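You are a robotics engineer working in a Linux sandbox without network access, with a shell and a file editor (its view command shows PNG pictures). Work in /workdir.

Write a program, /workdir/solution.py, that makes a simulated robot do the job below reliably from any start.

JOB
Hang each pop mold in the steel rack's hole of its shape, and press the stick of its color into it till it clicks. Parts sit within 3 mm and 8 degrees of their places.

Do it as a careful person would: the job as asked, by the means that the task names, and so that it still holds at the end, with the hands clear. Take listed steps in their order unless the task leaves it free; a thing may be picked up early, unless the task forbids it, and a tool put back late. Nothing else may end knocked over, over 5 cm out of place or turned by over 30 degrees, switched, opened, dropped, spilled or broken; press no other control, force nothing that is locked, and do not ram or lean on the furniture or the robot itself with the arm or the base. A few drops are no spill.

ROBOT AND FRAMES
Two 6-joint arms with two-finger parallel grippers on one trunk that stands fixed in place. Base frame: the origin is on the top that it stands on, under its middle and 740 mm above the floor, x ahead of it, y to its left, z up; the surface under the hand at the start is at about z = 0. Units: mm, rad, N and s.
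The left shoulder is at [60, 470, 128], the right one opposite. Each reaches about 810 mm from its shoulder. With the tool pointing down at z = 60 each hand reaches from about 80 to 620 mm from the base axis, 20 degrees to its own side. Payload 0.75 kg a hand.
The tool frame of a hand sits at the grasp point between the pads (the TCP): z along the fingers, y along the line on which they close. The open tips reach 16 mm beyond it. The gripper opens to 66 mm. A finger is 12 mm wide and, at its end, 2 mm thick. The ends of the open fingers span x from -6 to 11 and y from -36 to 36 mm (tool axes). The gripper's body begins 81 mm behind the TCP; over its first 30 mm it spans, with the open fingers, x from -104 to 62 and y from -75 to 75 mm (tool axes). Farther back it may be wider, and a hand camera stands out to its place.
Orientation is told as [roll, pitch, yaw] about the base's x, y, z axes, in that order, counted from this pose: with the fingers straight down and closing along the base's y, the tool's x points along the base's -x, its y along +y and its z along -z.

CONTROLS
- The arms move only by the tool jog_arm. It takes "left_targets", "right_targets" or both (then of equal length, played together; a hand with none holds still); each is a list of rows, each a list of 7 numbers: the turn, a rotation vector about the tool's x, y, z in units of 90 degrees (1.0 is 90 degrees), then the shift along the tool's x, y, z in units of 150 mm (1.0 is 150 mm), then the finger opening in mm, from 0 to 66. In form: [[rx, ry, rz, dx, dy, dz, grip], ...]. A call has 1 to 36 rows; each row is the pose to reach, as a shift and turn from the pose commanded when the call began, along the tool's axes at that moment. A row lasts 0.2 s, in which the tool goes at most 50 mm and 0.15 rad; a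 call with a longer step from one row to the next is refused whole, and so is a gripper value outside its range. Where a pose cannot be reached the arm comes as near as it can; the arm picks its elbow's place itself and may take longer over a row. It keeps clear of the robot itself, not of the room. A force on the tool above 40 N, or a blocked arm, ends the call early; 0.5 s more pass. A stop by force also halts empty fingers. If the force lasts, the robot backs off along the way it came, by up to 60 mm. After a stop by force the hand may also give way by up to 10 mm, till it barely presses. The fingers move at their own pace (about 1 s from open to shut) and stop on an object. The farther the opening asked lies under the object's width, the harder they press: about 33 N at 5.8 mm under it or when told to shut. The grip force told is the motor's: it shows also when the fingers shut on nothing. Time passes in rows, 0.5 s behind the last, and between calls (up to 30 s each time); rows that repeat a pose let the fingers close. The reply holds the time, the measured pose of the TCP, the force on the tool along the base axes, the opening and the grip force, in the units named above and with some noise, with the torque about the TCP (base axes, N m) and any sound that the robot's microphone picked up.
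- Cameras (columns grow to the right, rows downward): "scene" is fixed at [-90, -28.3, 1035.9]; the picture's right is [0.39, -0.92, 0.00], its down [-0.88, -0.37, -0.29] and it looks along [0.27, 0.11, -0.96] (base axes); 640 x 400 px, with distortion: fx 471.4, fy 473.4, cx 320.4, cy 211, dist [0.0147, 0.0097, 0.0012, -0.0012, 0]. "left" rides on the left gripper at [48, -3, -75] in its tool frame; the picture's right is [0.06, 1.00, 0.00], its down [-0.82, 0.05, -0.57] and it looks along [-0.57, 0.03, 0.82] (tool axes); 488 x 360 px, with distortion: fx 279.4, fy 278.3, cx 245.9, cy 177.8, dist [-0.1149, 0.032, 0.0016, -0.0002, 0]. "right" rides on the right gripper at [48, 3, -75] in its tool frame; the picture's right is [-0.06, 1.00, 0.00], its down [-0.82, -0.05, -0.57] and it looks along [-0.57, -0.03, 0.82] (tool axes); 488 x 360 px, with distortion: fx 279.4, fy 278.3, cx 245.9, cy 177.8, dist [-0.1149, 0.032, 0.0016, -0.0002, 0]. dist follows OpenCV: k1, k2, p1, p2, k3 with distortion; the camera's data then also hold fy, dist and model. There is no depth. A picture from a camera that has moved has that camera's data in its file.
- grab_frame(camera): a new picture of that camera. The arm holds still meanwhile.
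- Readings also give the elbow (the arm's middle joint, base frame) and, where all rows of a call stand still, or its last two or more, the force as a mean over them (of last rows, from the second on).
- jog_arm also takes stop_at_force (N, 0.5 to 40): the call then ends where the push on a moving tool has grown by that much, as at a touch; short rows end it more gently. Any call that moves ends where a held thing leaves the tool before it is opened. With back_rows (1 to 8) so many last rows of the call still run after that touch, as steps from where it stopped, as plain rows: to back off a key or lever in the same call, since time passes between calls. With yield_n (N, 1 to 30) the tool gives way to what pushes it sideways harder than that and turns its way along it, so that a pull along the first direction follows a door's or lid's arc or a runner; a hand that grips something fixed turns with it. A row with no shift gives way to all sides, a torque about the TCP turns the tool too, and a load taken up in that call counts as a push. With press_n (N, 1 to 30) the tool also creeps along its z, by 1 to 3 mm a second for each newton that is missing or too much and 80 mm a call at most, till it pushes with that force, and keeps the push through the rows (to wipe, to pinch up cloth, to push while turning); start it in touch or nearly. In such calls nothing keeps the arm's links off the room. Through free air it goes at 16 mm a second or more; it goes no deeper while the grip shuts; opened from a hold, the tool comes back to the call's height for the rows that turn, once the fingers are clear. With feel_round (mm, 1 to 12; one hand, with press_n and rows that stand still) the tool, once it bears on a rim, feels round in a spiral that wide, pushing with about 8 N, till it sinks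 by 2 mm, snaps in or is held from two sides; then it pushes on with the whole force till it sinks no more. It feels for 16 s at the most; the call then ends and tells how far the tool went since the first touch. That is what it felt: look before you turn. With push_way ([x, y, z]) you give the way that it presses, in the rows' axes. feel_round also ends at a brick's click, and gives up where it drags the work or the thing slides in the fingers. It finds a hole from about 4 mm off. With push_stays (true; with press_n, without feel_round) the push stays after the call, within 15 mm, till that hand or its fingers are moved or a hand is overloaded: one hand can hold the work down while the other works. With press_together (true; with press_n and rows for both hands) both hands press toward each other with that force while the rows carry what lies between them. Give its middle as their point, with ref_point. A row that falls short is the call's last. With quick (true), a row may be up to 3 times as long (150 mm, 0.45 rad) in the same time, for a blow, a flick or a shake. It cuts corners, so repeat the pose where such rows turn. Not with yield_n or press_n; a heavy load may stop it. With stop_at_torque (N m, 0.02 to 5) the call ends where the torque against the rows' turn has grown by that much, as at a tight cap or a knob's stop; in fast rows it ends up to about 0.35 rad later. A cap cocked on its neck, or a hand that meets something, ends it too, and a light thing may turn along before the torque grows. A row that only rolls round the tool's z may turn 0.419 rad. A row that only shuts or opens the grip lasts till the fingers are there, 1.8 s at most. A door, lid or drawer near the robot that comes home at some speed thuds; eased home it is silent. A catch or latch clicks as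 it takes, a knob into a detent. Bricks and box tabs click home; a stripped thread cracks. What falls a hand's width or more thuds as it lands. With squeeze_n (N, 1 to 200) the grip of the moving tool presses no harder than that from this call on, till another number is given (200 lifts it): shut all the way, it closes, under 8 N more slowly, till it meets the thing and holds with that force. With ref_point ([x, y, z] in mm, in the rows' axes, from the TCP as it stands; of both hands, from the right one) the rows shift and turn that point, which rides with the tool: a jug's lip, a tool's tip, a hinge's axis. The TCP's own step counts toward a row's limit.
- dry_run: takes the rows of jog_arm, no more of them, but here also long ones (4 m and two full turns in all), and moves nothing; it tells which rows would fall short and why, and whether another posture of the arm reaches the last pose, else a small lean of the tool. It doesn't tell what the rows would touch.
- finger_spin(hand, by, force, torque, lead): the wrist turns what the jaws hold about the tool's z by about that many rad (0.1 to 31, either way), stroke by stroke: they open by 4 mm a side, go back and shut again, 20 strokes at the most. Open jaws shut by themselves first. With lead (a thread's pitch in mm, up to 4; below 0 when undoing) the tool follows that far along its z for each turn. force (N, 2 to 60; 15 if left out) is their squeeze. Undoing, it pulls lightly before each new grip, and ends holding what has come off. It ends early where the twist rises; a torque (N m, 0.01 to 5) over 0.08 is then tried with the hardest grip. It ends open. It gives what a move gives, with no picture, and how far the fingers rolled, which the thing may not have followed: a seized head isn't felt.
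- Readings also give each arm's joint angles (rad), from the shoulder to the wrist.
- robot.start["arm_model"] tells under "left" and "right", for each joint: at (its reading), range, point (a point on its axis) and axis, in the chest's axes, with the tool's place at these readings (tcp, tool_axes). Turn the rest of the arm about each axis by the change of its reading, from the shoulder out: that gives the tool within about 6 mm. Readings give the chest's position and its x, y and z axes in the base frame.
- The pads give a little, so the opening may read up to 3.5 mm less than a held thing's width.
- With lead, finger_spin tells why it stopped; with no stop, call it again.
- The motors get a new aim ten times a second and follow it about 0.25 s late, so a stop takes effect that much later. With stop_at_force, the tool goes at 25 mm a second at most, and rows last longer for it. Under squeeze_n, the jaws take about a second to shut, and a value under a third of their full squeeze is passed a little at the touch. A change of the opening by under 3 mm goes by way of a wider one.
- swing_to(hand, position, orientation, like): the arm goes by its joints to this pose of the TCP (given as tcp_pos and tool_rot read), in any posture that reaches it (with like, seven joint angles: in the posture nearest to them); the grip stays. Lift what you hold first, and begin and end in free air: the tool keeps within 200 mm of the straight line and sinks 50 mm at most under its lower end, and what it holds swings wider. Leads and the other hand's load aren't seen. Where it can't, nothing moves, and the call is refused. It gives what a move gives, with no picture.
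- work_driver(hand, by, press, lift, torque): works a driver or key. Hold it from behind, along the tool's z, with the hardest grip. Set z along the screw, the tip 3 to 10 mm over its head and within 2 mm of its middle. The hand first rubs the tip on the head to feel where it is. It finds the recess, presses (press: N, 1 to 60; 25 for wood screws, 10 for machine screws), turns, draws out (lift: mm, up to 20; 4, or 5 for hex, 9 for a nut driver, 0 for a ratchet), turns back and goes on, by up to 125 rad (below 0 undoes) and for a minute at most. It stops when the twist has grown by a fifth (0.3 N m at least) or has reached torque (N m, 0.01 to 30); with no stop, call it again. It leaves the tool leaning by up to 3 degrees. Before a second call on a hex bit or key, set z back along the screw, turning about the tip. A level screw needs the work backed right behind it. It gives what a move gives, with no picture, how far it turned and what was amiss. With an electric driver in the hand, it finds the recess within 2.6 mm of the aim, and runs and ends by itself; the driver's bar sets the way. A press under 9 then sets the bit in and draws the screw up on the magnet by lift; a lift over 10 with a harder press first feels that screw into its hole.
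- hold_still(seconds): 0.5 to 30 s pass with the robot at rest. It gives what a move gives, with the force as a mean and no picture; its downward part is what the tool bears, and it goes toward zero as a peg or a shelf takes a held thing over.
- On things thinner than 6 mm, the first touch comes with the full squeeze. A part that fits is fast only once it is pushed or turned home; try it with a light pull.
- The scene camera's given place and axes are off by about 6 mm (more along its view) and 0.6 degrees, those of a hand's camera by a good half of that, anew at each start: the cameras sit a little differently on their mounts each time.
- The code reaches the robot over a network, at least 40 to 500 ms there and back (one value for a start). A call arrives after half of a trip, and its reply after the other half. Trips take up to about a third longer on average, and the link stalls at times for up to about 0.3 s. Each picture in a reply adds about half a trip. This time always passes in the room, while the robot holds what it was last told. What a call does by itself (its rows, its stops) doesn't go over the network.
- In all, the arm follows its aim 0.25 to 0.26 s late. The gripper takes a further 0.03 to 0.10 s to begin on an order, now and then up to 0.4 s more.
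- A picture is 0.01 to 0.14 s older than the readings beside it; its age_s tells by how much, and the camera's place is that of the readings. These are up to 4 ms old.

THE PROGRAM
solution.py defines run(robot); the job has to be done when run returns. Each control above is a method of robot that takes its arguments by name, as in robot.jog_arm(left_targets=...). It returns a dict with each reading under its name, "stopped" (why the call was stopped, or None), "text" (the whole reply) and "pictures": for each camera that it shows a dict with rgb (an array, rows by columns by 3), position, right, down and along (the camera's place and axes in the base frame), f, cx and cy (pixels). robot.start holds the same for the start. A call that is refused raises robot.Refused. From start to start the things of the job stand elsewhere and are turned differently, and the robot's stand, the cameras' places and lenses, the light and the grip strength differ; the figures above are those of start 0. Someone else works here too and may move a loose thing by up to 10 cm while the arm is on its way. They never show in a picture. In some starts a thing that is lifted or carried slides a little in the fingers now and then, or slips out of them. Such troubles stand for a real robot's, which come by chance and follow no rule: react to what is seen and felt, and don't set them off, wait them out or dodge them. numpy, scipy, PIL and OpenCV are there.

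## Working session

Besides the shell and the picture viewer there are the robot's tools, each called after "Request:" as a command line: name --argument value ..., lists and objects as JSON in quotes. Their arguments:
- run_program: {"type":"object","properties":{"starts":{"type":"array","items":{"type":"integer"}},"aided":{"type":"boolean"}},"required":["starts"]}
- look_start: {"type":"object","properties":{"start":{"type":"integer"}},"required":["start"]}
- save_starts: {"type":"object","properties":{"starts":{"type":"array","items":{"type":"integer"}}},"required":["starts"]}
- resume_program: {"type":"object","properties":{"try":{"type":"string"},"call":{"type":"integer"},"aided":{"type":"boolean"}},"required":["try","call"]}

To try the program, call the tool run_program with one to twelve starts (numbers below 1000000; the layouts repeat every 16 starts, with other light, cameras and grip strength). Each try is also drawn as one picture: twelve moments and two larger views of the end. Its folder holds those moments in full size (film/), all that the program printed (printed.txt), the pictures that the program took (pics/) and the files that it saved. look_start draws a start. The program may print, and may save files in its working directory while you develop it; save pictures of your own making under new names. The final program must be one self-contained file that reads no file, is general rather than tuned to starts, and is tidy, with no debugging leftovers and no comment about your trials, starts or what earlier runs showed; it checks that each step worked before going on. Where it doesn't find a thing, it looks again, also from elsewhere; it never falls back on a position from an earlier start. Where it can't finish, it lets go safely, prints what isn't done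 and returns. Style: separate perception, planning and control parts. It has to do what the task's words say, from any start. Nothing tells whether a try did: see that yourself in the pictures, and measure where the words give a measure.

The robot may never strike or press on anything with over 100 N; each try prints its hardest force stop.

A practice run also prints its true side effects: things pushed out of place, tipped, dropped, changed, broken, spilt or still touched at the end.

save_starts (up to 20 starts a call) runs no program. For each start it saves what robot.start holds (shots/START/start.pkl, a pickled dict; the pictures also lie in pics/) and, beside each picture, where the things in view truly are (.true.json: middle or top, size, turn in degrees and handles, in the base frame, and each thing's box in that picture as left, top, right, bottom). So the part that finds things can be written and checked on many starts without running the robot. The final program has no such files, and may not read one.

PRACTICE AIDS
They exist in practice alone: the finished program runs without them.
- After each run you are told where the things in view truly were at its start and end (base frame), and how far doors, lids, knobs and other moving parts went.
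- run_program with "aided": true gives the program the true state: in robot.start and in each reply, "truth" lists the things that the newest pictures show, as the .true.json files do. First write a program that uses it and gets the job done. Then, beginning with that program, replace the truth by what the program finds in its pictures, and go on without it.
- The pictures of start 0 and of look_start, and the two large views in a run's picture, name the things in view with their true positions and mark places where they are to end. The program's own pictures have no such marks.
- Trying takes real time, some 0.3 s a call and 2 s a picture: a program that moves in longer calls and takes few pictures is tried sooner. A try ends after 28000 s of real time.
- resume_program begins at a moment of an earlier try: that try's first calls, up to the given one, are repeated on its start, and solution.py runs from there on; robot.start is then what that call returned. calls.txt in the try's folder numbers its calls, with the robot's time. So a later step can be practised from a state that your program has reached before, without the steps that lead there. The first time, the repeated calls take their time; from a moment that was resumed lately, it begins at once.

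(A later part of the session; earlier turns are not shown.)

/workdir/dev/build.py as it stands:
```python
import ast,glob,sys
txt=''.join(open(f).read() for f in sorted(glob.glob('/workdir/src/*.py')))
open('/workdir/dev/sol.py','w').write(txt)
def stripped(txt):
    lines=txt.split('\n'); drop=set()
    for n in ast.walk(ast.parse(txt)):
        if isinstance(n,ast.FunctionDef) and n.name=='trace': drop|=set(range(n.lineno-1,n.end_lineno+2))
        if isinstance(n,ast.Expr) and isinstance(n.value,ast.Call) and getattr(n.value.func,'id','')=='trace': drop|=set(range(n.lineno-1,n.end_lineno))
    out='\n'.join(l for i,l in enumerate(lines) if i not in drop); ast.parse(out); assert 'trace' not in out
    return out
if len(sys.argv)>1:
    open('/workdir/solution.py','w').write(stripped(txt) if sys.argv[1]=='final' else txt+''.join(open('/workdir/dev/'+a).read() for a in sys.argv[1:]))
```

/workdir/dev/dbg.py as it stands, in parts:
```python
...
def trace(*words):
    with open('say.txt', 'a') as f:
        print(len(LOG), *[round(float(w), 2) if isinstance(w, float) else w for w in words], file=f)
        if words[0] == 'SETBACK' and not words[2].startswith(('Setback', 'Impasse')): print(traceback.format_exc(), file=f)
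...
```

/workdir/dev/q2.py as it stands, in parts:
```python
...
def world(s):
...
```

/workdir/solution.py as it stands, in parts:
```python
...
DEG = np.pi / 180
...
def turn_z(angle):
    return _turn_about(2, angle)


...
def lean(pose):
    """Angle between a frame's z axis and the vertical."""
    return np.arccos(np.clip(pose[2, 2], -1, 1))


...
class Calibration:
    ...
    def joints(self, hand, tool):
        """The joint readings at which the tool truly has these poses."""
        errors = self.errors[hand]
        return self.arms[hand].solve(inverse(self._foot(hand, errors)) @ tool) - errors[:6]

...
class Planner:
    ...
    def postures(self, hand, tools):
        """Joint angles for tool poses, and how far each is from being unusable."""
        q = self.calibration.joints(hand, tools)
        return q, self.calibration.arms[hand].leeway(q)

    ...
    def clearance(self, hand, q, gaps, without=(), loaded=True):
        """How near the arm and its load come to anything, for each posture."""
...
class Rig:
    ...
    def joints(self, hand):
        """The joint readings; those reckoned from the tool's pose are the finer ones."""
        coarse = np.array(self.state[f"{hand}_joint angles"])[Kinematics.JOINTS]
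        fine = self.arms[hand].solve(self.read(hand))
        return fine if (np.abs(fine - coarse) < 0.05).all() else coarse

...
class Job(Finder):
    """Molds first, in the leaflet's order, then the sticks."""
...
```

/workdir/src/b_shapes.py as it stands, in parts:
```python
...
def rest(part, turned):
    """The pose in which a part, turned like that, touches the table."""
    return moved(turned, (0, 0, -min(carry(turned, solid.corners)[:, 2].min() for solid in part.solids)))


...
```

```bash
cd /workdir; cat src/g_planning.py; cat dev/ro5.py; cat dev/holds.py
```

```text
# =====================================================================================
# Planning: grasps
# =====================================================================================

BACK_OFF = 70.0        # a grasp is approached along the fingers, from so far
LIFT = 88.0            # a part is lifted and lowered upright, by so much: a little over a mold's height
SPARE = 15.0           # the fingers open by so much more than what they take


@dataclass
class Grasps:
    """Poses of the tool in a part's frame, with the width held and a cost."""
    poses: np.ndarray
    widths: np.ndarray
    costs: np.ndarray

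    @property
    def tilts(self):
        """How far the fingers point away from the part's foot or blade."""
        return np.arccos(np.clip(-self.poses[:, 2, 2], -1, 1))


def grasps_of(part):
    """All ways to pinch a part across its axis, at any roll that its flats allow and any tilt."""
    found = []

    def add(height, rolls, tilts, width, beyond, cost):
        for roll, tilt in itertools.product(rolls, sorted({*tilts, *(-tilt for tilt in tilts)})):
            reach = beyond[1] + (beyond[0] - beyond[1]) * abs(np.cos(tilt * DEG))
            pose = (shift(0, 0, height) @ turn_z(roll * DEG) @ turn_y(np.pi + tilt * DEG)
                    @ shift(-PINCH[0], 0, reach - FINGERTIP))
            found.append((pose, width, cost))

    if isinstance(part, Mold):
        add(-7, range(0, 360, 15), (0, 14, 28, 42, 60, 82), 2 * COLLAR_RADIUS, (7, 9), 0)
        add(-55, range(0, 360, 30), (82, 105, 125, 145), 34, (9, 9), 2)
    else:
        for rolls, axis in (((90, 270), 0), ((0, 180), 1)):
            add(25, rolls, (0, 12, 20, 28, 36, 45, 60, 72, 84, 96, 108), 2 * HANDLE_HALF[axis], (13, 7), 0)
            add(-33, rolls, (84, 100, 116, 132), 2 * BLADE_HALF[axis], (7, 7), 2 + axis)
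    poses, widths, costs = (np.array(column) for column in zip(*found))
    fingers, radii = gripper_beads(widths + SPARE)
    points = carry(poses, fingers).reshape(-1, 3)
    gaps = np.min([solid.distance(points, 30) for solid in part.solids], axis=0).reshape(len(poses), -1) - radii
    free = gaps.min(1) > 2.5
    return Grasps(poses[free], widths[free], costs[free])


def resting_ways(part, stage):
    """Poses in which a part can be set down, each with a cost. Later stages offer more."""
    if isinstance(part, Mold):
        return [(part.standing, 0)][:stage] + [(part.lying @ roll, 2) for roll in HEADINGS[::2] if stage == 2]
    lying = list(zip(part.on_blade + part.on_handle, (0, 1.5, 0, 1)))[:2 * stage]
    return [(pose @ turn_z(flip), cost) for pose, cost in lying for flip in (0, np.pi)]


def squared_up(part, pose):
    """A measured pose as plans take it: just on the table, and a stick rolled as closing fingers will roll it."""
    if (pose - rest(part, pose))[2, 3] < 4:
        pose = rest(part, pose)
    if isinstance(part, Mold) or lean(pose) < 30 * DEG:
        return pose
    return pose @ turn_z(-off_symmetry(np.arctan2(pose[2, 0], pose[2, 1]), 4))


# =====================================================================================
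# Planning: what touches what
# =====================================================================================

def gripper_beads(gaps):
    """Balls that cover the hand, in the tool's frame, for each finger gap: their middles and radii."""
    finger = [(x0 + (x1 - x0) * (FINGERTIP - z) / 66.5, y0 + (y1 - y0) * (FINGERTIP - z) / 66.5, z, 0)
              for z in (FINGERTIP, 8, -2, -14, -28, -42)
              for x0, x1, y0, y1 in ((7.5, 21, 0, 0), (7.5, 21, 1.6, 31), (-2.3, -26, 0, 7), (-2.3, -26, 1.6, 31))]
    finger += [(x, 19, z, 18) for x in (-12, 12) for z in (-50, -70)]
    body = [(x, y, -98, 20) for x in (-15, 15) for y in (-60, -30, 0, 30, 60)]
    body += [(x, y, z, 24) for x in (-88, -55, 44) for y in (-14, 14) for z in (-98, -135)]
    body += [(48, 0, -80, 18), (0, 0, -140, 52), (0, 0, -195, 50)]
    beads = np.array(finger + [(x, -y, z, r) for x, y, z, r in finger] + body, float)
    sides = np.repeat([0.5, -0.5, 0], [len(finger), len(finger), len(body)])
    points = np.tile(beads[:, :3], (len(gaps), 1, 1))
    points[..., 1] += np.asarray(gaps)[:, None] * sides
    return points, beads[:, 3]


class Planner:
    """Chooses postures and paths for one arm at a time, while the other is parked."""

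    LINK_RADIUS = 44.0
    HORIZON = 40.0

    def __init__(self, calibration, world, allows):
        self.calibration, self.world = calibration, world
        self.allows = allows         # whether a hand, opened so far, can get from where it is to some postures
        self.caution = 0.0           # more room to keep, after a move has gone wrong
        self.grasps = {part: grasps_of(part) for part in PARTS}

    def postures(self, hand, tools):
        """Joint angles for tool poses, and how far each is from being unusable."""
        q = self.calibration.joints(hand, tools)
        return q, self.calibration.arms[hand].leeway(q)

    def beads(self, hand, tools, gaps, loaded=True):
        """Balls that cover the hand and its load at each tool pose: their middles and radii."""
        hold = self.world.hold
        points, radii = gripper_beads(np.broadcast_to(gaps, len(tools)))
        points = carry(tools, points)
        if loaded and hold and hold.hand == hand:
            points = np.concatenate([points, carry(tools @ inverse(hold.grasp), hold.part.hull)], axis=1)
            radii = np.r_[radii, np.full(len(hold.part.hull), 2.0)]
        return points, radii

    def clearance(self, hand, q, gaps, without=(), loaded=True):
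        """How near the arm and its load come to anything, for each posture."""
        arm = self.calibration.arms[hand]
        upper, fore, tools = self.calibration.links(hand, q)
        points, radii = self.beads(hand, tools, gaps, loaded)
        along = np.clip(np.einsum("nij,nj->ni", points - arm.shoulder, upper[:, :3, 2]), 0, arm.upper)
        own = np.linalg.norm(points - arm.shoulder - along[..., None] * upper[:, None, :3, 2], axis=2)
        own = (own - radii - self.LINK_RADIUS).min(1)
        spine = np.array([(0, 0, z) for z in (0, 50, 100, 150, 200, 250)], float)
        crook = carry(upper @ turn_y(-arm.crook), np.array([(0, -27, 300), (0, 27, 300)], float))
        points = np.concatenate([points, carry(upper, spine[3:]), carry(fore, spine), crook], axis=1)
        radii = np.r_[radii, np.full(9, self.LINK_RADIUS), 16, 16]
        room = np.minimum(np.minimum(points[..., 2], 740 - points[..., 0]), self.world.wall - points[..., 1])
        gaps = np.minimum((room - radii).min(1), own)
        low, high = (points - radii[:, None]).min(1), (points + radii[:, None]).max(1)
        for pose, solid in [*self.world.solids(without), PARKED[other(hand)]]:
            corners = carry(pose, solid.corners)
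            close = ((low - self.HORIZON < corners.max(0)) & (high + self.HORIZON > corners.min(0))).all(1)
            if close.any():
                local = carry(inverse(pose), points[close].reshape(-1, 3))
                distances = solid.distance(local, 2 * self.HORIZON).reshape(close.sum(), -1)
                gaps[close] = np.minimum(gaps[close], (distances - radii).min(1))
        return np.minimum(gaps, self.HORIZON)

    # ---------------------------------------------------------------------------------
    # Paths

    def steps(self, hand, corners, pace, turn):
        """Postures along straight lines in joint space, at most so far apart at the tool."""
        out = [np.asarray(corners[0])[None]]
        for a, b in zip(corners, corners[1:]):
            tools = self.calibration.tool(hand, np.linspace(a, b, 13))
            distance, angle = np.max([apart(*pair) for pair in zip(tools, tools[1:])], axis=0) * 12
            out.append(np.linspace(a, b, int(max(distance / pace, angle / turn)) + 2)[1:])
        return np.concatenate(out)

    def path(self, hand, start, goal, gap):
        """The corners of a path between two postures that keeps clear of everything, or None.

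        It also keeps above the height of a mold, wherever one may have been moved to.
        """
        def shortfall(values, wanted):
            """How far values fall under what is wanted; less is asked near the path's two ends."""
            rise = 2.0 * np.arange(len(values)) - 1
            return (np.minimum(wanted, np.minimum(values[0] + rise, values[-1] + rise[::-1])) - values).max()

        best, least = None, np.inf
        for vias in self._detours(hand, start, goal):
            corners = [start, *vias, goal]
            q = self.steps(hand, corners, 12, 0.1)
            gaps = self.clearance(hand, q, gap)
            points, radii = self.beads(hand, self.calibration.tool(hand, q), gap)
            flaw = max(shortfall(gaps, 22 + self.caution), shortfall((points[..., 2] - radii).min(1), LIFT) / 4)
            if flaw <= 0:
                return corners
            if flaw < least and gaps.min() > min(5, gaps[0] - 3, gaps[-1] - 3):
                best, least = corners, flaw
        return best

    def _detours(self, hand, start, goal):
        def usable(tools):
            q, leeway = self.postures(hand, np.asarray(tools))
            return list(q[leeway > 0.02])

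        def above(q):
            tool = self.calibration.tool(hand, q)
            inward = unit((self.calibration.arms[hand].shoulder - tool[:3, 3]) * [1, 1, 0])
            return [[via] for via in usable([moved(tool, inward * drawn + (0, 0, raised))
                                             for raised, drawn in ((50, 0), (110, 0), (110, 70), (40, 70))])]

        side = self.calibration.arms[hand].side
        hubs = usable([shift(x, y * side, z) @ DOWN for x, y, z in
                       ((280, 250, 260), (260, 400, 300), (330, 150, 220), (200, 200, 280))])
        middles = [[]] + [[np.r_[hub[:5], roll]] for hub in hubs for roll in (start[5], goal[5])]
        choices = [a + b + c for a, b, c in itertools.product([[]] + above(start), middles, [[]] + above(goal))]
        return sorted(choices, key=lambda vias: np.abs(np.diff([start, *vias, goal], axis=0))[:, :5].sum())[:120]

    # ---------------------------------------------------------------------------------
    # Places to look from

    def viewpoints(self, hand, target, distances, turns, columns=(0.0,)):
        """Usable postures that put the target in the free upper band of the hand's picture."""
        seat = self.calibration.seat(hand)
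        tools = []
        for column, distance in itertools.product(columns, distances):
            aim = carry(seat, distance * unit(np.array([[column, -0.33, 1]])))[0]
            tools.append(shift(*target) @ turns @ shift(*-aim))
        tools = np.concatenate(tools)
        q, leeway = self.postures(hand, tools)
        usable = (leeway > 0.1) & (tools[:, 2, 3] > 130)
        return q[usable], tools[usable] @ seat

    def look(self, hand, view, points, like, slant, gap, without=(), distances=(175, 220), turn=None):
        """A posture close to `like` that shows the points well, from about that slant off the vertical.

        The view lends its lens and its screens; turn is a tool orientation to try before the usual ones.
        """
        target = points.mean(0)
        turns = LOOK_TURNS if turn is None else np.concatenate([[turn], LOOK_TURNS])
        columns = (0.0, -0.45, 0.45) if view.load else (0.0,)
        q, cameras = self.viewpoints(hand, target, distances, turns, columns)
        sights = cameras[:, :3, 3] - target
        costs = (((np.arccos(unit(sights)[:, 2]) - slant) / (18 * DEG)) ** 2 + np.linalg.norm(sights, axis=1) / 120
                 + np.abs(q - like) @ [2, 2, 2, 1, 1, 0.6])
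        order = np.argsort(costs)[:400]
        gaps = self.clearance(hand, q[order], gap)
        screens = self.world.screens(target, without)
        best, least = None, np.inf
        for index in order[gaps > 18 + self.caution][:120]:
            if costs[index] > least:
                break
            hidden = 1 - view.moved_to(cameras[index]).unscreened(points, np.eye(4), screens).mean()
            if costs[index] + 10 * hidden < least and hidden < 0.7:
                best, least = q[index], costs[index] + 10 * hidden
        return best

    def calibration_look(self, hand, taken, first):
        """A posture that shows the rack and differs most from those taken; the first ones keep well away."""
        rack = self.world.furniture["rack"]
        targets = carry(rack, np.array([[x, 0, 0] for x in (-70, 0, 70)], float))
        found = [self.viewpoints(hand, target, (270,) if first else (185, 240), LOOK_TURNS) for target in targets]
        q, cameras = (np.concatenate(column) for column in zip(*found))
        eyes = carry(inverse(rack), cameras[:, :3, 3])
        crosswise = np.abs(cameras[:, :3, 0] @ rack[:3, 0])
        good = (np.abs(eyes[:, 1]) < 0.75 * eyes[:, 2]) & (crosswise > (0.8 if first else 0.4))
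        good[good] = self.clearance(hand, q[good], OPEN) > (38 if first else 25)
        if not good.any():
            return None
        q, eyes = q[good], eyes[good]
        changes = [np.abs(q - before) @ [2, 2, 2, 2, 2, 0.5] for before in taken]
        novelty = np.min([np.full(len(q), 3.0), *changes], axis=0)
        return q[np.argmax(novelty - np.linalg.norm(eyes[:, :2], axis=1) / (60 if first else 400))]

    # ---------------------------------------------------------------------------------
    # Getting a part home, if need be by setting it down and taking it anew

    def route(self, part, shunned=()):
        """The next leg for a part, or None if there is no way. shunned holds (hand, tool pose) that have failed."""
        best = None
        for stage, good_enough in enumerate((5.0, 30.0, np.inf)):
            found = self._route(part, self._stopovers(part, resting_ways(part, stage)), shunned)
            if found and (best is None or found[0] < best[0]):
                best = found
            if best and best[0] < good_enough:
                break

    def resting_place(self):
        """Where to set down the held part, in whatever way it is held; None if there is no room."""
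        hold = self.world.hold
        hanging = rest(hold.part, DOWN @ inverse(hold.grasp))
        hanging[:2, 3] = 0
        ways = resting_ways(hold.part, 2) + [(moved(hanging, (0, 0, height)), 10 + height) for height in (0, 10, 25)]
        places, costs = self._stopovers(hold.part, ways)
        grasps = Grasps(hold.grasp[None], np.array([hold.width]), np.zeros(1))
        costs = costs + self._reach_costs(hold.hand, places, grasps, ())[:, 0]
        usable = np.flatnonzero(np.isfinite(costs))
        costs[usable] += self._crowding_costs(hold.hand, hold.part, places[usable] @ hold.grasp,
                                              np.full(len(usable), hold.width))
        return places[costs.argmin()] if np.isfinite(costs).any() else None

    def _stopovers(self, part, ways):
        """Poses on free spots of the table for some ways to rest, and a cost for each."""
        if not ways:
            return np.zeros((0, 4, 4)), np.zeros(0)
        spots = np.array(list(itertools.product(range(40, 500, 15), range(-450, 451, 15), [15.0])))
        room = np.min([solid.distance(carry(inverse(pose), spots + (0, 0, z)), 100)
                       for pose, solid in self.world.solids([part]) for z in (0, 40)], axis=0)
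        needed = 40 if len(ways) == 1 else 58
        chosen = []
        for index in np.argsort(np.abs(spots[:, 1]) / 8 - np.minimum(room, 100)):
            if room[index] > needed and all(np.linalg.norm(spots[index] - spots[i]) > 50 for i in chosen):
                chosen.append(index)
        chosen = chosen[:40 if len(ways) < 9 else 14]
        poses = [shift(*spots[i, :2], 0) @ HEADINGS[::2] @ way for i in chosen for way, _ in ways]
        costs = [cost + 3 * max(0, 1 - (room[i] - needed) / 40) for i in chosen for _, cost in ways]
        return np.array(poses).reshape(-1, 4, 4), np.repeat(costs, 12)

    def _route(self, part, stopovers, shunned):
        """Cheapest chain of legs, by dynamic programming; collisions are checked only where they matter."""
        hold, grasps = self.world.hold, self.grasps[part]
        homes = self.world.home(part) @ turn_z(np.arange(part.symmetry) * 2 * np.pi / part.symmetry)
        start = np.eye(4) if hold else squared_up(part, self.world.poses[part])
        if hold:
            grasps = Grasps(np.concatenate([[hold.grasp], grasps.poses]),
                            np.r_[hold.width, grasps.widths], np.r_[0, grasps.costs])
        places = np.concatenate([[start], homes, stopovers[0]])
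        is_home = (np.arange(len(places)) >= 1) & (np.arange(len(places)) <= len(homes))
        fee = np.r_[np.inf, np.full(len(homes), np.inf), 4 + stopovers[1]]
        costs = np.array([self._reach_costs(hand, places, grasps, shunned) for hand in HANDS])
        costs[:, is_home] += np.where(grasps.tilts < 47 * DEG, (grasps.tilts / (32 * DEG)) ** 2, np.inf)
        checked = np.isinf(costs)
        if hold:
            costs[:, 0], checked[:, 0] = np.inf, True
            costs[HANDS.index(hold.hand), 0, 0] = 0
        vetoes = 0
        while vetoes < 60:
            to_go = np.where(is_home, 0, np.inf)
            so_far = np.where(np.arange(len(places)) == 0, 0, np.inf)
            for _ in range(3 if len(stopovers[0]) else 1):
                onward = (costs + to_go[:, None]).min(1)
                to_go = np.where(is_home, 0, fee + (costs + onward[:, None]).min((0, 2)))
                held = (costs + so_far[:, None]).min(1)
                so_far[1:] = (fee + (costs + held[:, None]).min((0, 2)))[1:]
            total = (costs[:, 0] + onward).min()
            if np.isinf(total):
                break
            through = costs + np.minimum(so_far[:, None] + onward[:, None], held[:, None] + to_go[:, None])
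            through[checked] = np.inf
            if through.min() <= total + 1e-6:
                next_up = np.argpartition(through.ravel(), min(400, through.size - 1))[:400]
                sides, rows, columns = np.unravel_index(next_up[np.isfinite(through.ravel()[next_up])], costs.shape)
                for side, hand in enumerate(HANDS):
                    k, g = rows[sides == side], columns[sides == side]
                    costs[side, k, g] += self._crowding_costs(hand, part, places[k] @ grasps.poses[g], grasps.widths[g])
                    checked[side, k, g] = True
                continue
            side, g = np.unravel_index((costs[:, 0] + onward).argmin(), onward.shape)
            k = (costs[side, :, g] + to_go).argmin()
            barred = [end for end in ([k] if hold else [0, k])
                      if not self._allowed(HANDS[side], places[end] @ grasps.poses[g], grasps.widths[g])]
            if not barred:
                return total, Leg(HANDS[side], start, grasps.poses[g], grasps.widths[g], places[k], bool(is_home[k]))
            costs[side, barred] += 0.5
            costs[side, barred, g] = np.inf
            vetoes += 1
        return None

    def _allowed(self, hand, tool, width):
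        """Whether the hand can come down to a pose, and a little nearer to the arm's foot."""
        inward = 4 * unit((self.calibration.arms[hand].shoulder - tool[:3, 3]) * [1, 1, 0])
        way = [moved(tool, (0, 0, share * LIFT)) for share in (1, 0.5, 0)] + [moved(tool, inward)]
        return self.allows(hand, self.calibration.joints(hand, np.array(way)), width + SPARE)

    def _reach_costs(self, hand, places, grasps, shunned):
        """For each place and grasp: how awkward it is for the arm, whatever stands in the way."""
        slant = np.arccos(np.clip(-places[:, 2, :3] @ grasps.poses[:, :3, 2].T, -1, 1))
        askew = np.abs(places[:, 2, :3] @ grasps.poses[:, :3, 1].T)
        k, g = np.nonzero((slant < 63 * DEG) & (askew < 0.35))
        tools = places[k] @ grasps.poses[g]
        q, leeway = self.postures(hand, np.array([tools, tools @ shift(0, 0, -BACK_OFF), moved(tools, (0, 0, LIFT))]))
        usable = (leeway.min(0) > 0.06) & (np.abs(q - q[0]).max((0, 2)) < 0.9)
        cost = (grasps.costs[g] + (slant[k, g] / (42 * DEG)) ** 2 + (askew[k, g] / 0.2) ** 2
                + 1.5 * np.clip(1 - leeway.min(0) / 0.35, 0, 1) ** 2 + 0.03 * np.abs(np.nan_to_num(q[0, :, 5])))
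        for side, failed in shunned:
            nearness = np.linalg.norm(tools[:, :3, 3] - failed[:3, 3], axis=1) / 25
            nearness += np.linalg.norm(tools[:, :3, :3] - failed[:3, :3], axis=(1, 2)) / 0.6
            cost += 5 * np.clip(1 - nearness, 0, 1) * (side == hand)
        costs = np.full(slant.shape, np.inf)
        costs[k[usable], g[usable]] = cost[usable]
        return costs

    def _crowding_costs(self, hand, part, tools, widths):
        """What the open hand's nearness to other things adds, as it comes to these poses and leaves them."""
        if not len(tools):
            return np.zeros(0)
        poses = [tools, *(tools @ shift(0, 0, -share * BACK_OFF) for share in (0.4, 1)),
                 *(moved(tools, (0, 0, share * LIFT)) for share in (0.4, 1))]
        q, _ = self.postures(hand, np.concatenate(poses))
        gaps = np.tile(np.minimum(widths + SPARE, OPEN), len(poses))
        room = self.clearance(hand, np.nan_to_num(q), gaps, [part], loaded=False).reshape(len(poses), -1).min(0)
        return np.where(room > 1.5, 3 * np.clip(1 - room / 14, 0, 1) ** 2, np.inf)


@dataclass
class Leg:
    """One move of a part: which hand takes it from where and how, and where it puts it."""
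    hand: str
    start: np.ndarray
    grasp: np.ndarray
    width: float
    place: np.ndarray
    home: bool


LOOK_TURNS = np.array([turn_z(yaw * DEG) @ turn_y(pitch * DEG) @ turn_x(roll * DEG) @ DOWN
                       for yaw in range(0, 360, 20) for pitch in (-30, -12, 5, 18, 35) for roll in (-25, 0, 25)])
from vw import *
import sol
from ro1 import turn_scores
turns=np.arange(-40,41,1.0)*DEG; rest_=[]
for b in ('011','014','015','016'):
  for e in pickle.load(open(f'holds_{b}.pkl','rb')):
    if 'stick' in e['hold'][1] and lean(e['hold'][2])>133*DEG and e['truth'] and e['truth']['tilt']<8 and e['hold'][3]>20:
        tool=e['tool']; rel=(e['truth']['yaw']-heading(tool[:3,1])/DEG+45)%90-45
        if e['gap']<21.5 and abs(rel)<5: rest_.append((e['gap'],abs(rel))); continue
        v,w=rebuild(e); v.load=None; hold=w.hold; x=tool@inverse(hold.grasp); pinch=tool@shift(*PINCH); carrier=inverse(x)@pinch
        res=[]
        for sp in (6,20):
            loose=near(x@carrier,(2.5*DEG,8*DEG,sp*DEG),(4,0.7,4))
            f=fit_part(v,hold.part,x,lambda p:loose(p@carrier),(14,10,6,4,3,2,2)); res.append(f.pose)
        R=lambda p:round((heading(p[:3,0])-heading(tool[:3,1]))/DEG+45)%90-45
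        sc=turn_scores(v,res[0],turns,soft=0.4,band=5,dz=1.2,inset=0.8)
        print(b,e['run'],e['n'],e['hold'][1][:3],'gap',e['gap'],'true',round(rel),'was',R(x),'outline',R(res[0]),R(res[1]),'handle',R(res[0]@turn_z(turns[sc.argmax()])),round(sc.max()/sc[40],2))
print(len(rest_),np.percentile([g for g,_ in rest_],[5,50,95]))
# gather the pictures of held parts, with truth
import os
from vw import *
import glob
out=[]
for r in sorted(glob.glob('/workdir/runs/'+sys.argv[1]+'*')):
    d=log(os.path.basename(r)); L=d['log']
    said={int(l.split()[0]):l for l in open(r+'/say.txt') if '  hold' in l}
    for v in d['views']:
        if v['hold'] and v['n'] in said:
            tv=[x for x in L[v['n']-1][2].get('truth',[]) if x['name'].replace(' pop','')==v['hold'][1]]
            v['truth']=tv[0] if tv else None; v['run']=r[-2:]; v['said']=said[v['n']].strip(); out.append(v)
    del d
pickle.dump(out,open(f'/workdir/dev/holds_{sys.argv[1]}.pkl','wb')); print(len(out))
```

```bash
cd /workdir; python3 dev/build.py dbg.py; cat dev/dbg.py | head -70; sed -n 1,190p src/b_shapes.py
```

```text
# ---- dev only
import pickle, time, traceback
np.set_printoptions(precision=1, suppress=True, linewidth=250)
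LOG = []
JOB = []
VIEWS = []
TRUTH = {}
def trace(*words):
    with open('say.txt', 'a') as f:
        print(len(LOG), *[round(float(w), 2) if isinstance(w, float) else w for w in words], file=f)
        if words[0] == 'SETBACK' and not words[2].startswith(('Setback', 'Impasse')): print(traceback.format_exc(), file=f)
class Tap:
    def __init__(s, robot): s.r = robot; s.start = robot.start; s.Refused = robot.Refused
    def __getattr__(s, name):
        def call(**k):
            r = getattr(s.r, name)(**k)
            e = dict(r); pics = e.pop('pictures', None)
            if name != 'grab_frame': e.pop('truth', None)
            for t in r.get('truth', []): TRUTH[t['name']] = t
            LOG.append((name, k, e))
            if r.get('heard') or r.get('stopped'): trace('HEARD/STOP', r.get('heard'), r.get('stopped'))
            if name == 'jog_arm' and 'out of reach' in r['text']: trace('REACH', [l for l in r['text'].split('\n') if 'out of reach' in l])
            if name == 'dry_run' and 'every row' not in r['text']: trace('dry', r['text'][:170])
            if name == 'grab_frame' and JOB:
                job = JOB[0]; w = job.world; hand = k['camera']; p = pics[hand]
                tool = None if hand == 'scene' else job.tool(hand)
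                VIEWS.append(dict(n=len(LOG), hand=hand, p=p, tool=tool, gap=None if tool is None else job.rig.gap(hand),
                      pose=job.scene_error @ View(p).told if tool is None else tool @ job.calibration.seat(hand), furniture=dict(w.furniture),
                      poses={q.name: x for q, x in w.poses.items()}, measured=[q.name for q in w.measured], placed=[q.name for q in w.placed],
                      hold=w.hold and (w.hold.hand, w.hold.part.name, w.hold.grasp, w.hold.width)))
            return r
        return call
_init = Worker.__init__
def _logged_init(self, robot):
    _init(self, robot); JOB.append(self)
Worker.__init__ = _logged_init
_run = run
def run(robot):
    t0 = time.time()
    try:
        _run(Tap(robot))
        robot = JOB[0].rig.picture('scene')
    except Exception:
        trace(traceback.format_exc()); print(traceback.format_exc()[-600:])
    finally:
        c = JOB[0].calibration
        pickle.dump(dict(log=LOG, views=VIEWS, errors=c.errors, seats=c.seats, truth=TRUTH, start={k: v for k, v in JOB[0].rig.robot.start.items()}), open('log.pkl', 'wb'))
        trace('real', round(time.time() - t0), 'cpu', round(time.process_time()), 'sim', JOB[0].rig.state['time'], 'placed', len(JOB[0].world.placed))


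# =====================================================================================
# Geometry: shapes of the things
# =====================================================================================

COLOURS = ("purple", "red", "orange", "green", "yellow")      # in the order of the leaflet
HUES = dict(purple=272, red=359, orange=24, green=125, yellow=46)
SYMMETRY = dict(purple=3, red=24, orange=6, green=2, yellow=4)

# Two reaches each of: the rack's hole, the mold's top and foot, its cavity's top and floor.
CUTS = dict(purple=((19.8, 15.5), (19.8, 13.8), (16.9, 11.1), (15.3, 11.9), (16.5, 10.6)),
            red=((19.9, 19.9), (19.2, 19.2), (14.8, 14.8), (15.3, 15.3), (14.2, 14.2)),
            orange=((19.4, 19.4), (18.4, 18.4), (15.5, 15.5), (14.9, 14.9), (13.4, 13.4)),
            green=((23.5, 15.3), (22.3, 14.8), (18.2, 10.5), (18.3, 11.5), (16.8, 10.6)),
            yellow=((17.6, 21.7), (16.4, 21.0), (14.1, 19.0), (13.6, 16.9), (12.1, 16.2)))

RACK_TOP, HOLE_PITCH, BLOCK_TOP = 72.0, 64.0, 52.0
COLLAR_RADIUS, COLLAR_DEPTH, MOLD_DEPTH = 25.0, 18.0, 82.0
CAP_RADIUS, CAP_TOP, PLUG_DEPTH, HANDLE_TOP, BLADE_DEPTH = 27.0, 4.0, 6.0, 45.8, 49.8
HANDLE_HALF, BLADE_HALF = (10.8, 6.3), (5.9, 1.4)
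LEAFLET_LEAN = 27 * DEG
OPEN = 66.0                  # the fingers' widest gap
FINGERTIP = 16.5             # how far they reach along the tool's z
PINCH = (2.5, 0.0, 8.0)      # the middle of their tips' pads, in the tool's frame


def polygon(reaches):
    """The convex outline whose sides, at evenly spread directions, lie that far from the middle."""
    angles = np.arange(len(reaches)) * 2 * np.pi / len(reaches)
    normals = np.c_[np.cos(angles), np.sin(angles)]
    return np.array([np.linalg.solve(normals[[i - 1, i]], [reaches[i - 1], reaches[i]])
                     for i in range(len(reaches))])


def ellipse(a, b=None, corners=36):
    angles = np.arange(corners) * 2 * np.pi / corners
    return np.c_[a * np.cos(angles), (b or a) * np.sin(angles)]


def rectangle(a, b, bevel=0.0):
    if not bevel:
        return np.array([[a, -b], [a, b], [-a, b], [-a, -b]], float)
    corner = (a + b - bevel) / np.sqrt(2)
    return polygon([a, corner, b, corner] * 2)


def section(colour, reaches):
    """The outline that goes with a colour: triangle, circle, hexagon, oval or square."""
    if colour in ("red", "green"):
        return ellipse(*reaches, corners=24)
    return polygon(reaches * 4) if colour == "yellow" else polygon(reaches * 3) @ [[0, 1], [-1, 0]]


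def ring(outline, z):
    return np.c_[outline, np.full(len(outline), float(z))]


class Solid:
    """A convex body, given by its corners."""

    def __init__(self, *rings):
        self.corners = np.vstack(rings)
        self.planes = np.unique(np.round(ConvexHull(self.corners).equations, 5), axis=0)
        self.low, self.high = self.corners.min(0), self.corners.max(0)

    def blocks(self, eye, points, margin):
        """Which sight lines from the eye to the points pass through the body, grown by margin."""
        start = self.planes[:, :3] @ eye + self.planes[:, 3] - margin
        slope = (points - eye) @ self.planes[:, :3].T
        crossing = -start / np.where(np.abs(slope) < 1e-9, 1e-9, slope)
        enters = np.where(slope < 0, crossing, 0).max(1)
        leaves = np.where(slope >= 0, crossing, 1).min(1)
        return np.maximum(enters, 0) < np.minimum(leaves, 1)

    def distance(self, points, horizon):
        """How far points are outside the body, at the least; rough beyond the horizon."""
        gaps = np.linalg.norm(np.maximum(np.maximum(self.low - points, points - self.high), 0), axis=1)
        close = gaps < horizon
        nearest = (points[close] @ self.planes[:, :3].T + self.planes[:, 3]).max(1)
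        gaps[close] = np.where(gaps[close] > 0, np.maximum(gaps[close], nearest), nearest)
        return gaps


def box(x, y, z):
    return Solid(np.array(list(itertools.product(x, y, z)), float))


def cylinder(radius, bottom, top, corners=12):
    return Solid(ring(ellipse(radius, corners=corners), bottom), ring(ellipse(radius, corners=corners), top))


def finger_solids(gap):
    """The two fingers in the tool's frame: for each, the tapering tip and the knuckle."""
    tip = np.array([[7.5, 0, 16.5], [7.5, 1.6, 16.5], [-2.3, 0, 16.5], [-2.3, 1.6, 16.5],
                    [21, 0, -50], [21, 31, -50], [-26, 7, -50], [-26, 31, -50]])
    knuckle = np.array(list(itertools.product((-28, 27), (3, 34), (-81, -40))), float)
    return [Solid((corners + [0, gap / 2, 0]) * [1, side, 1]) for side in (-1, 1) for corners in (tip, knuckle)]


def hole(colour):
    """A hole's frame in the rack's frame."""
    return shift(HOLE_PITCH * (COLOURS.index(colour) - 2), 0, 0)


# The rack's and the block's origins are the middles of their top faces; the leaflet's is the
# middle of its foot, with y to its back.
FURNITURE = dict(
    rack=[box((-170, 170), (-40, 40), (-3, 0)), box((-170, 170), (-50, 50), (-RACK_TOP, 3 - RACK_TOP)),
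          box((-170, -158), (-40, 40), (-RACK_TOP, 0)), box((158, 170), (-40, 40), (-RACK_TOP, 0))],
    block=[box((-95, 95), (-58, 58), (-BLOCK_TOP, 0))],
    leaflet=[Solid(ring(rectangle(215, 100) + [0, 95], 0), ring(rectangle(215, 10) + [0, 138], 270))],
    carton=[cylinder(90, 0, 180)])

# The parts of the robot that never move: the camera's mast and the arms' feet, with the room it keeps round these.
STAND = [(np.eye(4), cylinder(52, 0, 45)), (np.eye(4), cylinder(34, 0, 110)), (np.eye(4), cylinder(24, 0, 700)),
         (np.eye(4), box((-90, 110), (-110, 110), (540, 800)))] + [
    (shift(60, 470 * side, 0), solid) for side in (-1, 1)
    for solid in (cylinder(118, 0, 32), cylinder(85, 0, 98), cylinder(56, 0, 170), box((-200, 0), (-65, 65), (0, 70)))]

# The room that a parked arm takes up.
PARKED = {hand: (shift(60, 460 * side, 0), box((-60, 320), (-90, 90), (290, 540)))
          for hand, side in zip(HANDS, (1, -1))}


class Mold:
    """Its origin is the middle of its rim, z up, turned like its hole."""

    def __init__(self, colour):
        self.colour, self.name, self.symmetry = colour, f"{colour} mold", SYMMETRY[colour]
        _, top, foot, ledge, floor = (section(colour, reaches) for reaches in CUTS[colour])
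        collar, lip = ellipse(COLLAR_RADIUS), ellipse(COLLAR_RADIUS - 0.5)
        self.solids = [Solid(ring(lip, 0), ring(collar, -0.5), ring(collar, -COLLAR_DEPTH)),
                       Solid(ring(top, -COLLAR_DEPTH), ring(foot, -MOLD_DEPTH))]
        self.openings = [ring(ellipse(21.9), 0), ring(ledge, -15), ring(floor, -79.5)]
        self.middle = np.array([0, 0, -35.0])
        self.rolls = np.arange(0, 360 / self.symmetry, 20) * DEG
        self.hull = np.vstack([ring(ellipse(COLLAR_RADIUS, corners=12), z) for z in (0, -COLLAR_DEPTH)]
                              + [ring(ellipse(20, corners=8), z) for z in (-40, -60, -MOLD_DEPTH)])
        self.crown = self.hull[:24]          # the part of it that shows when it is home
        self.at_home = self                  # what to look for then
        self.standing, self.lying = rest(self, np.eye(4)), rest(self, turn_x(82 * DEG))
        self.rests = [(1.0, self.standing), (0.8, rest(self, turn_x(np.pi)))]
        self.rests += [(0.85, pose) for pose in HEADINGS @ self.lying]


class Stick:
    """Its origin is the middle of its cap's underside, z along the handle, x along the handle's width."""

    def __init__(self, colour):
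        self.colour, self.name, self.symmetry = colour, f"{colour} stick", 2
        cap, lip = ellipse(CAP_RADIUS), ellipse(CAP_RADIUS - 0.5)
        handle, blade = rectangle(*HANDLE_HALF, bevel=2.5), rectangle(*BLADE_HALF)
        self.solids = [Solid(ring(lip, 0), ring(cap, 0.5), ring(cap, CAP_TOP - 0.5), ring(lip, CAP_TOP)),
                       Solid(ring(ellipse(21.5), 0), ring(ellipse(21.5), 1 - PLUG_DEPTH),
                             ring(ellipse(20.5), -PLUG_DEPTH)),
                       Solid(ring(handle, CAP_TOP), ring(handle, HANDLE_TOP - 2.5),
                             ring(rectangle(*np.subtract(HANDLE_HALF, 2.5)), HANDLE_TOP)),
                       Solid(ring(blade, -PLUG_DEPTH), ring(blade, -BLADE_DEPTH))]
        self.openings = []
        self.middle = np.array([0, 0, 3.0])
        self.rolls = np.arange(0, 180, 30) * DEG
        self.hull = np.vstack([ring(ellipse(CAP_RADIUS, corners=12), 2), ring(handle[::2], HANDLE_TOP),
                               ring(blade, -BLADE_DEPTH), [[0, 0, -25], [0, 0, 25]]])
        self.crown = self.hull[:16]
        self.at_home = copy.copy(self)       # cap and handle, on top of the mold's collar
        self.at_home.solids = [self.solids[0], self.solids[2], MOLDS[colour].solids[0]]
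        edgeways = turn_z(np.pi / 2)
        self.on_handle = [rest(self, turn_x(116.3 * DEG)), rest(self, turn_x(109.5 * DEG) @ edgeways)]
        self.on_blade = [rest(self, turn_x(63 * DEG)), rest(self, turn_x(68 * DEG) @ edgeways)]
        self.rests = [(0.95, pose) for pose in HEADINGS[:12:3] @ shift(0, 0, PLUG_DEPTH)]
        for odds, lying in zip((1.0, 0.9, 0.97), self.on_handle + self.on_blade):
            self.rests += [(odds, pose) for pose in HEADINGS @ lying]


HEADINGS = turn_z(np.arange(24) * 15 * DEG)


def rest(part, turned):
    """The pose in which a part, turned like that, touches the table."""
    return moved(turned, (0, 0, -min(carry(turned, solid.corners)[:, 2].min() for solid in part.solids)))


def upright_stick(part, pose):
    return isinstance(part, Stick) and lean(pose) < 30 * DEG


MOLDS = {colour: Mold(colour) for colour in COLOURS}
STICKS = {colour: Stick(colour) for colour in COLOURS}
PARTS = [*MOLDS.values(), *STICKS.values()]
```

Request:
run_program --starts '[1008,1001]' --aided true

```text
start 1008: the program ran to its end; ended at 1277 s after 686 calls; force stops 0; side effects: none; picture: runs/018_start1008/film.png
truly, at the start (base frame, mm): steel mold rack middle [196.0, 82.0, 36.0], turned 65.0 degrees; red pop mold middle [129.0, 325.0, 41.0], turned -3.0 degrees; yellow pop mold middle [392.0, 152.0, 41.0], turned 145.0 degrees; green pop mold middle [395.0, 310.0, 41.0], turned -98.0 degrees; purple pop mold middle [228.0, 348.0, 41.0], turned -18.0 degrees; orange pop mold middle [228.0, 449.0, 41.0], turned -73.0 degrees; red pop stick middle [283.0, 20.0, 27.0], turned -70.0 degrees; yellow pop stick middle [16.0, -225.0, 27.0], turned -41.0 degrees; green pop stick middle [424.0, -165.0, 27.0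], turned -8.0 degrees; purple pop stick middle [140.0, -215.0, 27.0], turned -55.0 degrees; orange pop stick middle [356.0, -143.0, 27.0], turned -137.0 degrees; ice pop leaflet middle [549.0, 76.0, 133.0], turned -88.0 degrees; drying block middle [245.0, -255.0, 26.0], turned -90.0 degrees
truly, at the end (base frame, mm): steel mold rack middle [196.0, 82.0, 36.0], turned 65.0 degrees; red pop mold middle [169.0, 23.0, 49.0], turned -28.0 degrees; yellow pop mold middle [250.0, 198.0, 49.0], turned 155.0 degrees; green pop mold middle [222.0, 139.0, 49.0], turned -116.0 degrees; purple pop mold middle [142.0, -33.0, 49.0], turned -54.0 degrees; orange pop mold middle [196.0, 81.0, 49.0], turned -115.0 degrees; red pop stick middle [169.0, 23.0, 88.0], turned 64.0 degrees; yellow pop stick middle [250.0, 198.0, 88.0], turned -112.0 degrees; green pop stick middle [222.0, 139.0, 88.0], turned -115.0 degrees; purple pop stick middle [142.0, -33.0, 88.0], turned 65.0 degrees; orange pop stick middle [196.0, 81.0, 88.0], turned -111.0 degrees; drying block middle [245.0, -255.0, 26.0], turned -90.0 degrees

start 1001: the program ran to its end; ended at 1257 s after 690 calls; force stops 0; side effects: none; picture: runs/018_start1001/film.png
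truly, at the start (base frame, mm): steel mold rack middle [239.0, -45.0, 36.0], turned 11.0 degrees; red pop mold middle [25.0, 290.0, 41.0], turned 102.0 degrees; yellow pop mold middle [31.0, 213.0, 41.0], turned -101.0 degrees; green pop mold middle [443.0, 240.0, 41.0], turned 154.0 degrees; purple pop mold middle [288.0, 302.0, 41.0], turned -54.0 degrees; orange pop mold middle [394.0, 108.0, 41.0], turned -60.0 degrees; red pop stick middle [151.0, -213.0, 56.0], turned 41.0 degrees; yellow pop stick middle [392.0, -317.0, 27.0], turned -6.0 degrees; green pop stick middle [203.0, -404.0, 23.0], turned -34.0 degrees; purple pop stick middle [114.0, -254.0, 27.0], turned -92.0 degrees; orange pop stick middle [487.0, -177.0, 27.0], turned 92.0 degrees; drying block middle [219.0, -241.0, 26.0], turned -90.0 degrees; ice pop leaflet middle [641.0, -85.0, 133.0], turned -86.0 degrees
truly, at the end (base frame, mm): steel mold rack middle [239.0, -45.0, 36.0], turned 11.0 degrees; red pop mold middle [176.0, -55.0, 49.0], turned -125.0 degrees; yellow pop mold middle [365.0, -20.0, 49.0], turned 101.0 degrees; green pop mold middle [303.0, -33.0, 49.0], turned 11.0 degrees; purple pop mold middle [113.0, -67.0, 49.0], turned -110.0 degrees; orange pop mold middle [239.0, -44.0, 49.0], turned -49.0 degrees; red pop stick middle [176.0, -55.0, 88.0], turned 11.0 degrees; yellow pop stick middle [365.0, -20.0, 88.0], turned 11.0 degrees; green pop stick middle [303.0, -33.0, 88.0], turned -172.0 degrees; purple pop stick middle [113.0, -67.0, 88.0], turned 15.0 degrees; orange pop stick middle [239.0, -44.0, 88.0], turned -174.0 degrees; drying block middle [219.0, -241.0, 26.0], turned -90.0 degrees
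```

```bash
cd /workdir; grep -n -E "stick|hold|gripped" runs/018_start1008/say.txt | grep -A400 "purple stick" | cut -c1-200 | head -90
```

```text
17:50 room {'rack': array([197. ,  84.8]), 'carton': array([633.3, 475.3]), 'block': array([ 249.4, -251.5]), 'leaflet': array([457.2,  65.1])} [5.3 8.8 0. ] {'purple mold': (array([223.8, 344.4,  82.
23:62   gripped 48.9
24:64   hold 48.9 [ 0.1 -0.9 -0.3  0.4  0.1 -0.3]
27:69   hold 48.3 [-0.2  0.1  3.3 -0.4 -0.3  1.7]
39:100   gripped 49.5
40:102   hold 49.5 [ 0.1 -0.6 -0.5 -0.4  0.1 -1. ]
43:107   hold 49.5 [-0.1  0.   0.   0.1 -0.1 -0.2]
55:135   gripped 49.0
56:137   hold 48.7 [-0.3  0.1  8.8 -0.5 -0.4  0.4]
59:142   hold 48.7 [-0.1  0.2  0.7 -0.1 -0.1 -0.2]
71:168   gripped 48.9
72:170   hold 48.5 [ 0.3 -0.6  0.5  0.5  0.  -0. ]
75:175   hold 48.5 [-0.5  0.4 -0.1  0.  -0.2 -0.4]
87:208   gripped 48.9
88:210   hold 48.9 [-0.1 -0.2 -0.3 -0.3  0.   0.4]
91:215   hold 48.9 [-0.1  0.2  0.   0.1 -0.2 -0.2]
98:228 found purple stick right [ 145.3 -211.5   25.5] 117
99:230 pick purple stick right slant 1 tilt 116 11.8 to [ 415.  -285.    25.8] 116 False
103:241   gripped 10.9
104:243   hold 10.9 [ 0.1  0.8  0.1 -0.2  0.2  0.5]
105:244 put purple stick [ 415.  -315.    25.8] False
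106:247   hold 10.9 [ 0.  -0.2 -0.2  0.1  0.  -0.3]
110:256 found purple stick right [ 415.7 -315.2   25.6] 117
111:258 pick purple stick right slant 21 tilt 96 21.6 to [ 295.  -450.    23.9] 63 False
115:269   gripped 21.0
116:271   hold 21.0 [-0.2  0.3  0.3  0.1  0.1  0.3]
117:272 put purple stick [ 295.  -450.    23.9] False
118:274   hold 21.0 None
122:286 found purple stick right [ 295.1 -450.8   22.2] 63
123:288 pick purple stick right slant 43 tilt 20 21.6 to [143.5 -30.2  91.2] 0 True
127:299   gripped 20.8
128:301   hold 20.8 [ 0.3 -4.6  0.1  0.5  0.2  0.7]
129:302 put purple stick [143.5 -30.2  91.2] True
131:308   hold 20.8 [ 0.1 -1.4  0.7  0.5  0.  -0.4]
140:324 seated purple stick right [ 1.6  0.5  0.1 49.6]
141:328 found red stick left [283.1  23.7  25.8] 117
142:330 pick red stick left slant 1 tilt 116 11.8 to [280.  420.   25.8] 116 False
146:343   gripped 10.8
147:345   hold 10.8 [-0.4  0.3 -0.5 -0.   0.1 -0.8]
148:346 put red stick [280.  420.   25.8] False
149:349   hold 10.8 [-0.   0.   0.3 -0.4  0.   1. ]
153:358 found red stick left [279.4 420.9  25.1] 117
154:360 pick red stick left slant 21 tilt 96 21.6 to [280.  420.   23.9] 63 False
158:370   gripped 21.0
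159:372   hold 21.0 [ 0.3 -0.1 -0.2 -0.8  0.3  0. ]
160:373 put red stick [280.  420.   23.9] False
161:375   hold 21.0 [ 0.2  0.  -0.   0.1  0.   0. ]
165:384 found red stick left [280.2 420.7  22.5] 63
166:386 pick red stick left slant 43 tilt 20 21.6 to [170.5  27.3  91. ] 0 True
170:395   gripped 20.7
171:397   hold 20.7 [-0.3 -1.6 -0.1 -0.3  0.1 -0.8]
172:398 put red stick [170.5  27.3  91. ] True
174:403   hold 20.7 [-0.2 -0.5 -0.7  0.1  0.  -0.1]
183:419 seated red stick left [0.6 0.6 0.1 1.9]
184:422 found orange stick right [ 358.1 -138.3   25.5] 117
185:424 pick orange stick right slant 21 tilt 96 21.6 to [355.   45.   23.9] 63 False
189:434   gripped 20.7
190:436   hold 20.7 [ 0.2  0.3  0.9 -0.1  0.1  0.3]
191:437 put orange stick [355.   45.   23.9] False
192:439   hold 20.7 [ 0.2 -0.  -0.1 -0.  -0.   0.1]
196:449 found orange stick left [355.5  44.7  22.8] 62
197:451 pick orange stick left slant 42 tilt 20 21.6 to [197.2  85.1  90.6] 0 True
201:461   gripped 21.1
202:463   hold 21.1 [-0.9 -2.1  0.9 -0.  -0.6 -1.2]
203:464 put orange stick [197.2  85.1  90.6] True
205:468   hold 21.1 [-0.   0.3  1.5 -0.1  0.1  0.7]
214:484 seated orange stick left [3.8 4.4 0.  3.1]
215:487 found green stick right [ 428.8 -161.2   25.2] 112
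216:489 pick green stick right slant 12 tilt 100 2.8 to [355.  -45.   24.8] 68 False
220:503   gripped 1.8
221:505   hold 1.8 [ 0.4  3.7  0.4 -0.4  0.1 -3.7]
222:506 put green stick [325.    0.   26.6] False
223:509   hold 1.8 [-0.9 -6.7 -0.5 -0.3 -0.   0.7]
227:523 found green stick left [327.2  -5.7  25.4] 111
228:525 pick green stick right slant 15 tilt 96 12.6 to [355.  -45.   24.8] 68 False
232:536   gripped 11.0
233:538   hold 11.0 [ 0.2  1.8  0.9 -1.1 -0.1  0.6]
234:539 put green stick [355.  -45.   24.8] False
235:543   hold 10.9 [-0.5 -0.4 -0.3 -1.4 -0.1  1.1]
239:552 found green stick right [359.4 -43.5  23.9] 67
240:554 pick green stick left slant 47 tilt 20 12.6 to [223.3 144.4  90.6] 0 True
244:570   gripped 10.6
245:572   hold 10.6 [ 0.2 -1.2 -1.3  0.2  0.2  0.8]
246:573 put green stick [223.3 144.4  90.6] True
248:577   hold 10.6 [-0.2  7.5  1.2 -2.6 -0.1  5.5]
257:598 seated green stick left [0.4 0.1 0.  8.5]
258:601 found yellow stick right [  18.7 -224.6   26.4] 117
259:603 pick yellow stick right slant 21 tilt 96 21.6 to [355.   45.   23.9] 63 False
263:618   gripped 20.5
264:620   hold 20.5 [ 0.  -3.7  0.1  1.   0.2  0.3]
```

```bash
cd /workdir; cat dev/build.py; cat > dev/inj2.py <<'EOF'


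# ---- dev only: set sticks down rolled
_rng = np.random.default_rng()
_set_down = Job.set_down
def _rolled_set_down(self, place):
    hold = self.world.hold
    if isinstance(hold.part, Stick) and hold.width > 20 and lean(place) < 70 * DEG:
        r = _rng.choice([-1, 1]) * _rng.uniform(8, 30) * DEG
        trial = rest(hold.part, place @ turn_z(r))
        q = self.calibration.joints(hold.hand, trial @ hold.grasp)
        if np.isfinite(q).all() and self.planner.postures(hold.hand, np.array([trial @ hold.grasp]))[1][0] > 0.05 and self.planner.clearance(hold.hand, q[None], 36, loaded=False)[0] > 3:
            trace('INJ roll', r / DEG)
            place = trial
    return _set_down(self, place)
Job.set_down = _rolled_set_down
EOF
python3 dev/build.py dbg.py inj2.py; tail -5 solution.py; grep -n "def rest" -A3 src/b_shapes.py; df -h /workdir | tail -1
```

```text
import ast,glob,sys
txt=''.join(open(f).read() for f in sorted(glob.glob('/workdir/src/*.py')))
open('/workdir/dev/sol.py','w').write(txt)
def stripped(txt):
    lines=txt.split('\n'); drop=set()
    for n in ast.walk(ast.parse(txt)):
        if isinstance(n,ast.FunctionDef) and n.name=='trace': drop|=set(range(n.lineno-1,n.end_lineno+2))
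        if isinstance(n,ast.Expr) and isinstance(n.value,ast.Call) and getattr(n.value.func,'id','')=='trace': drop|=set(range(n.lineno-1,n.end_lineno))
    out='\n'.join(l for i,l in enumerate(lines) if i not in drop); ast.parse(out); assert 'trace' not in out
    return out
if len(sys.argv)>1:
    open('/workdir/solution.py','w').write(stripped(txt) if sys.argv[1]=='final' else txt+''.join(open('/workdir/dev/'+a).read() for a in sys.argv[1:]))
        if np.isfinite(q).all() and self.planner.postures(hold.hand, np.array([trial @ hold.grasp]))[1][0] > 0.05 and self.planner.clearance(hold.hand, q[None], 36, loaded=False)[0] > 3:
            trace('INJ roll', r / DEG)
            place = trial
    return _set_down(self, place)
Job.set_down = _rolled_set_down
179:def rest(part, turned):
180-    """The pose in which a part, turned like that, touches the table."""
181-    return moved(turned, (0, 0, -min(carry(turned, solid.corners)[:, 2].min() for solid in part.solids)))
182-
/dev/vda        252G  7.6G   74G  10% /
```

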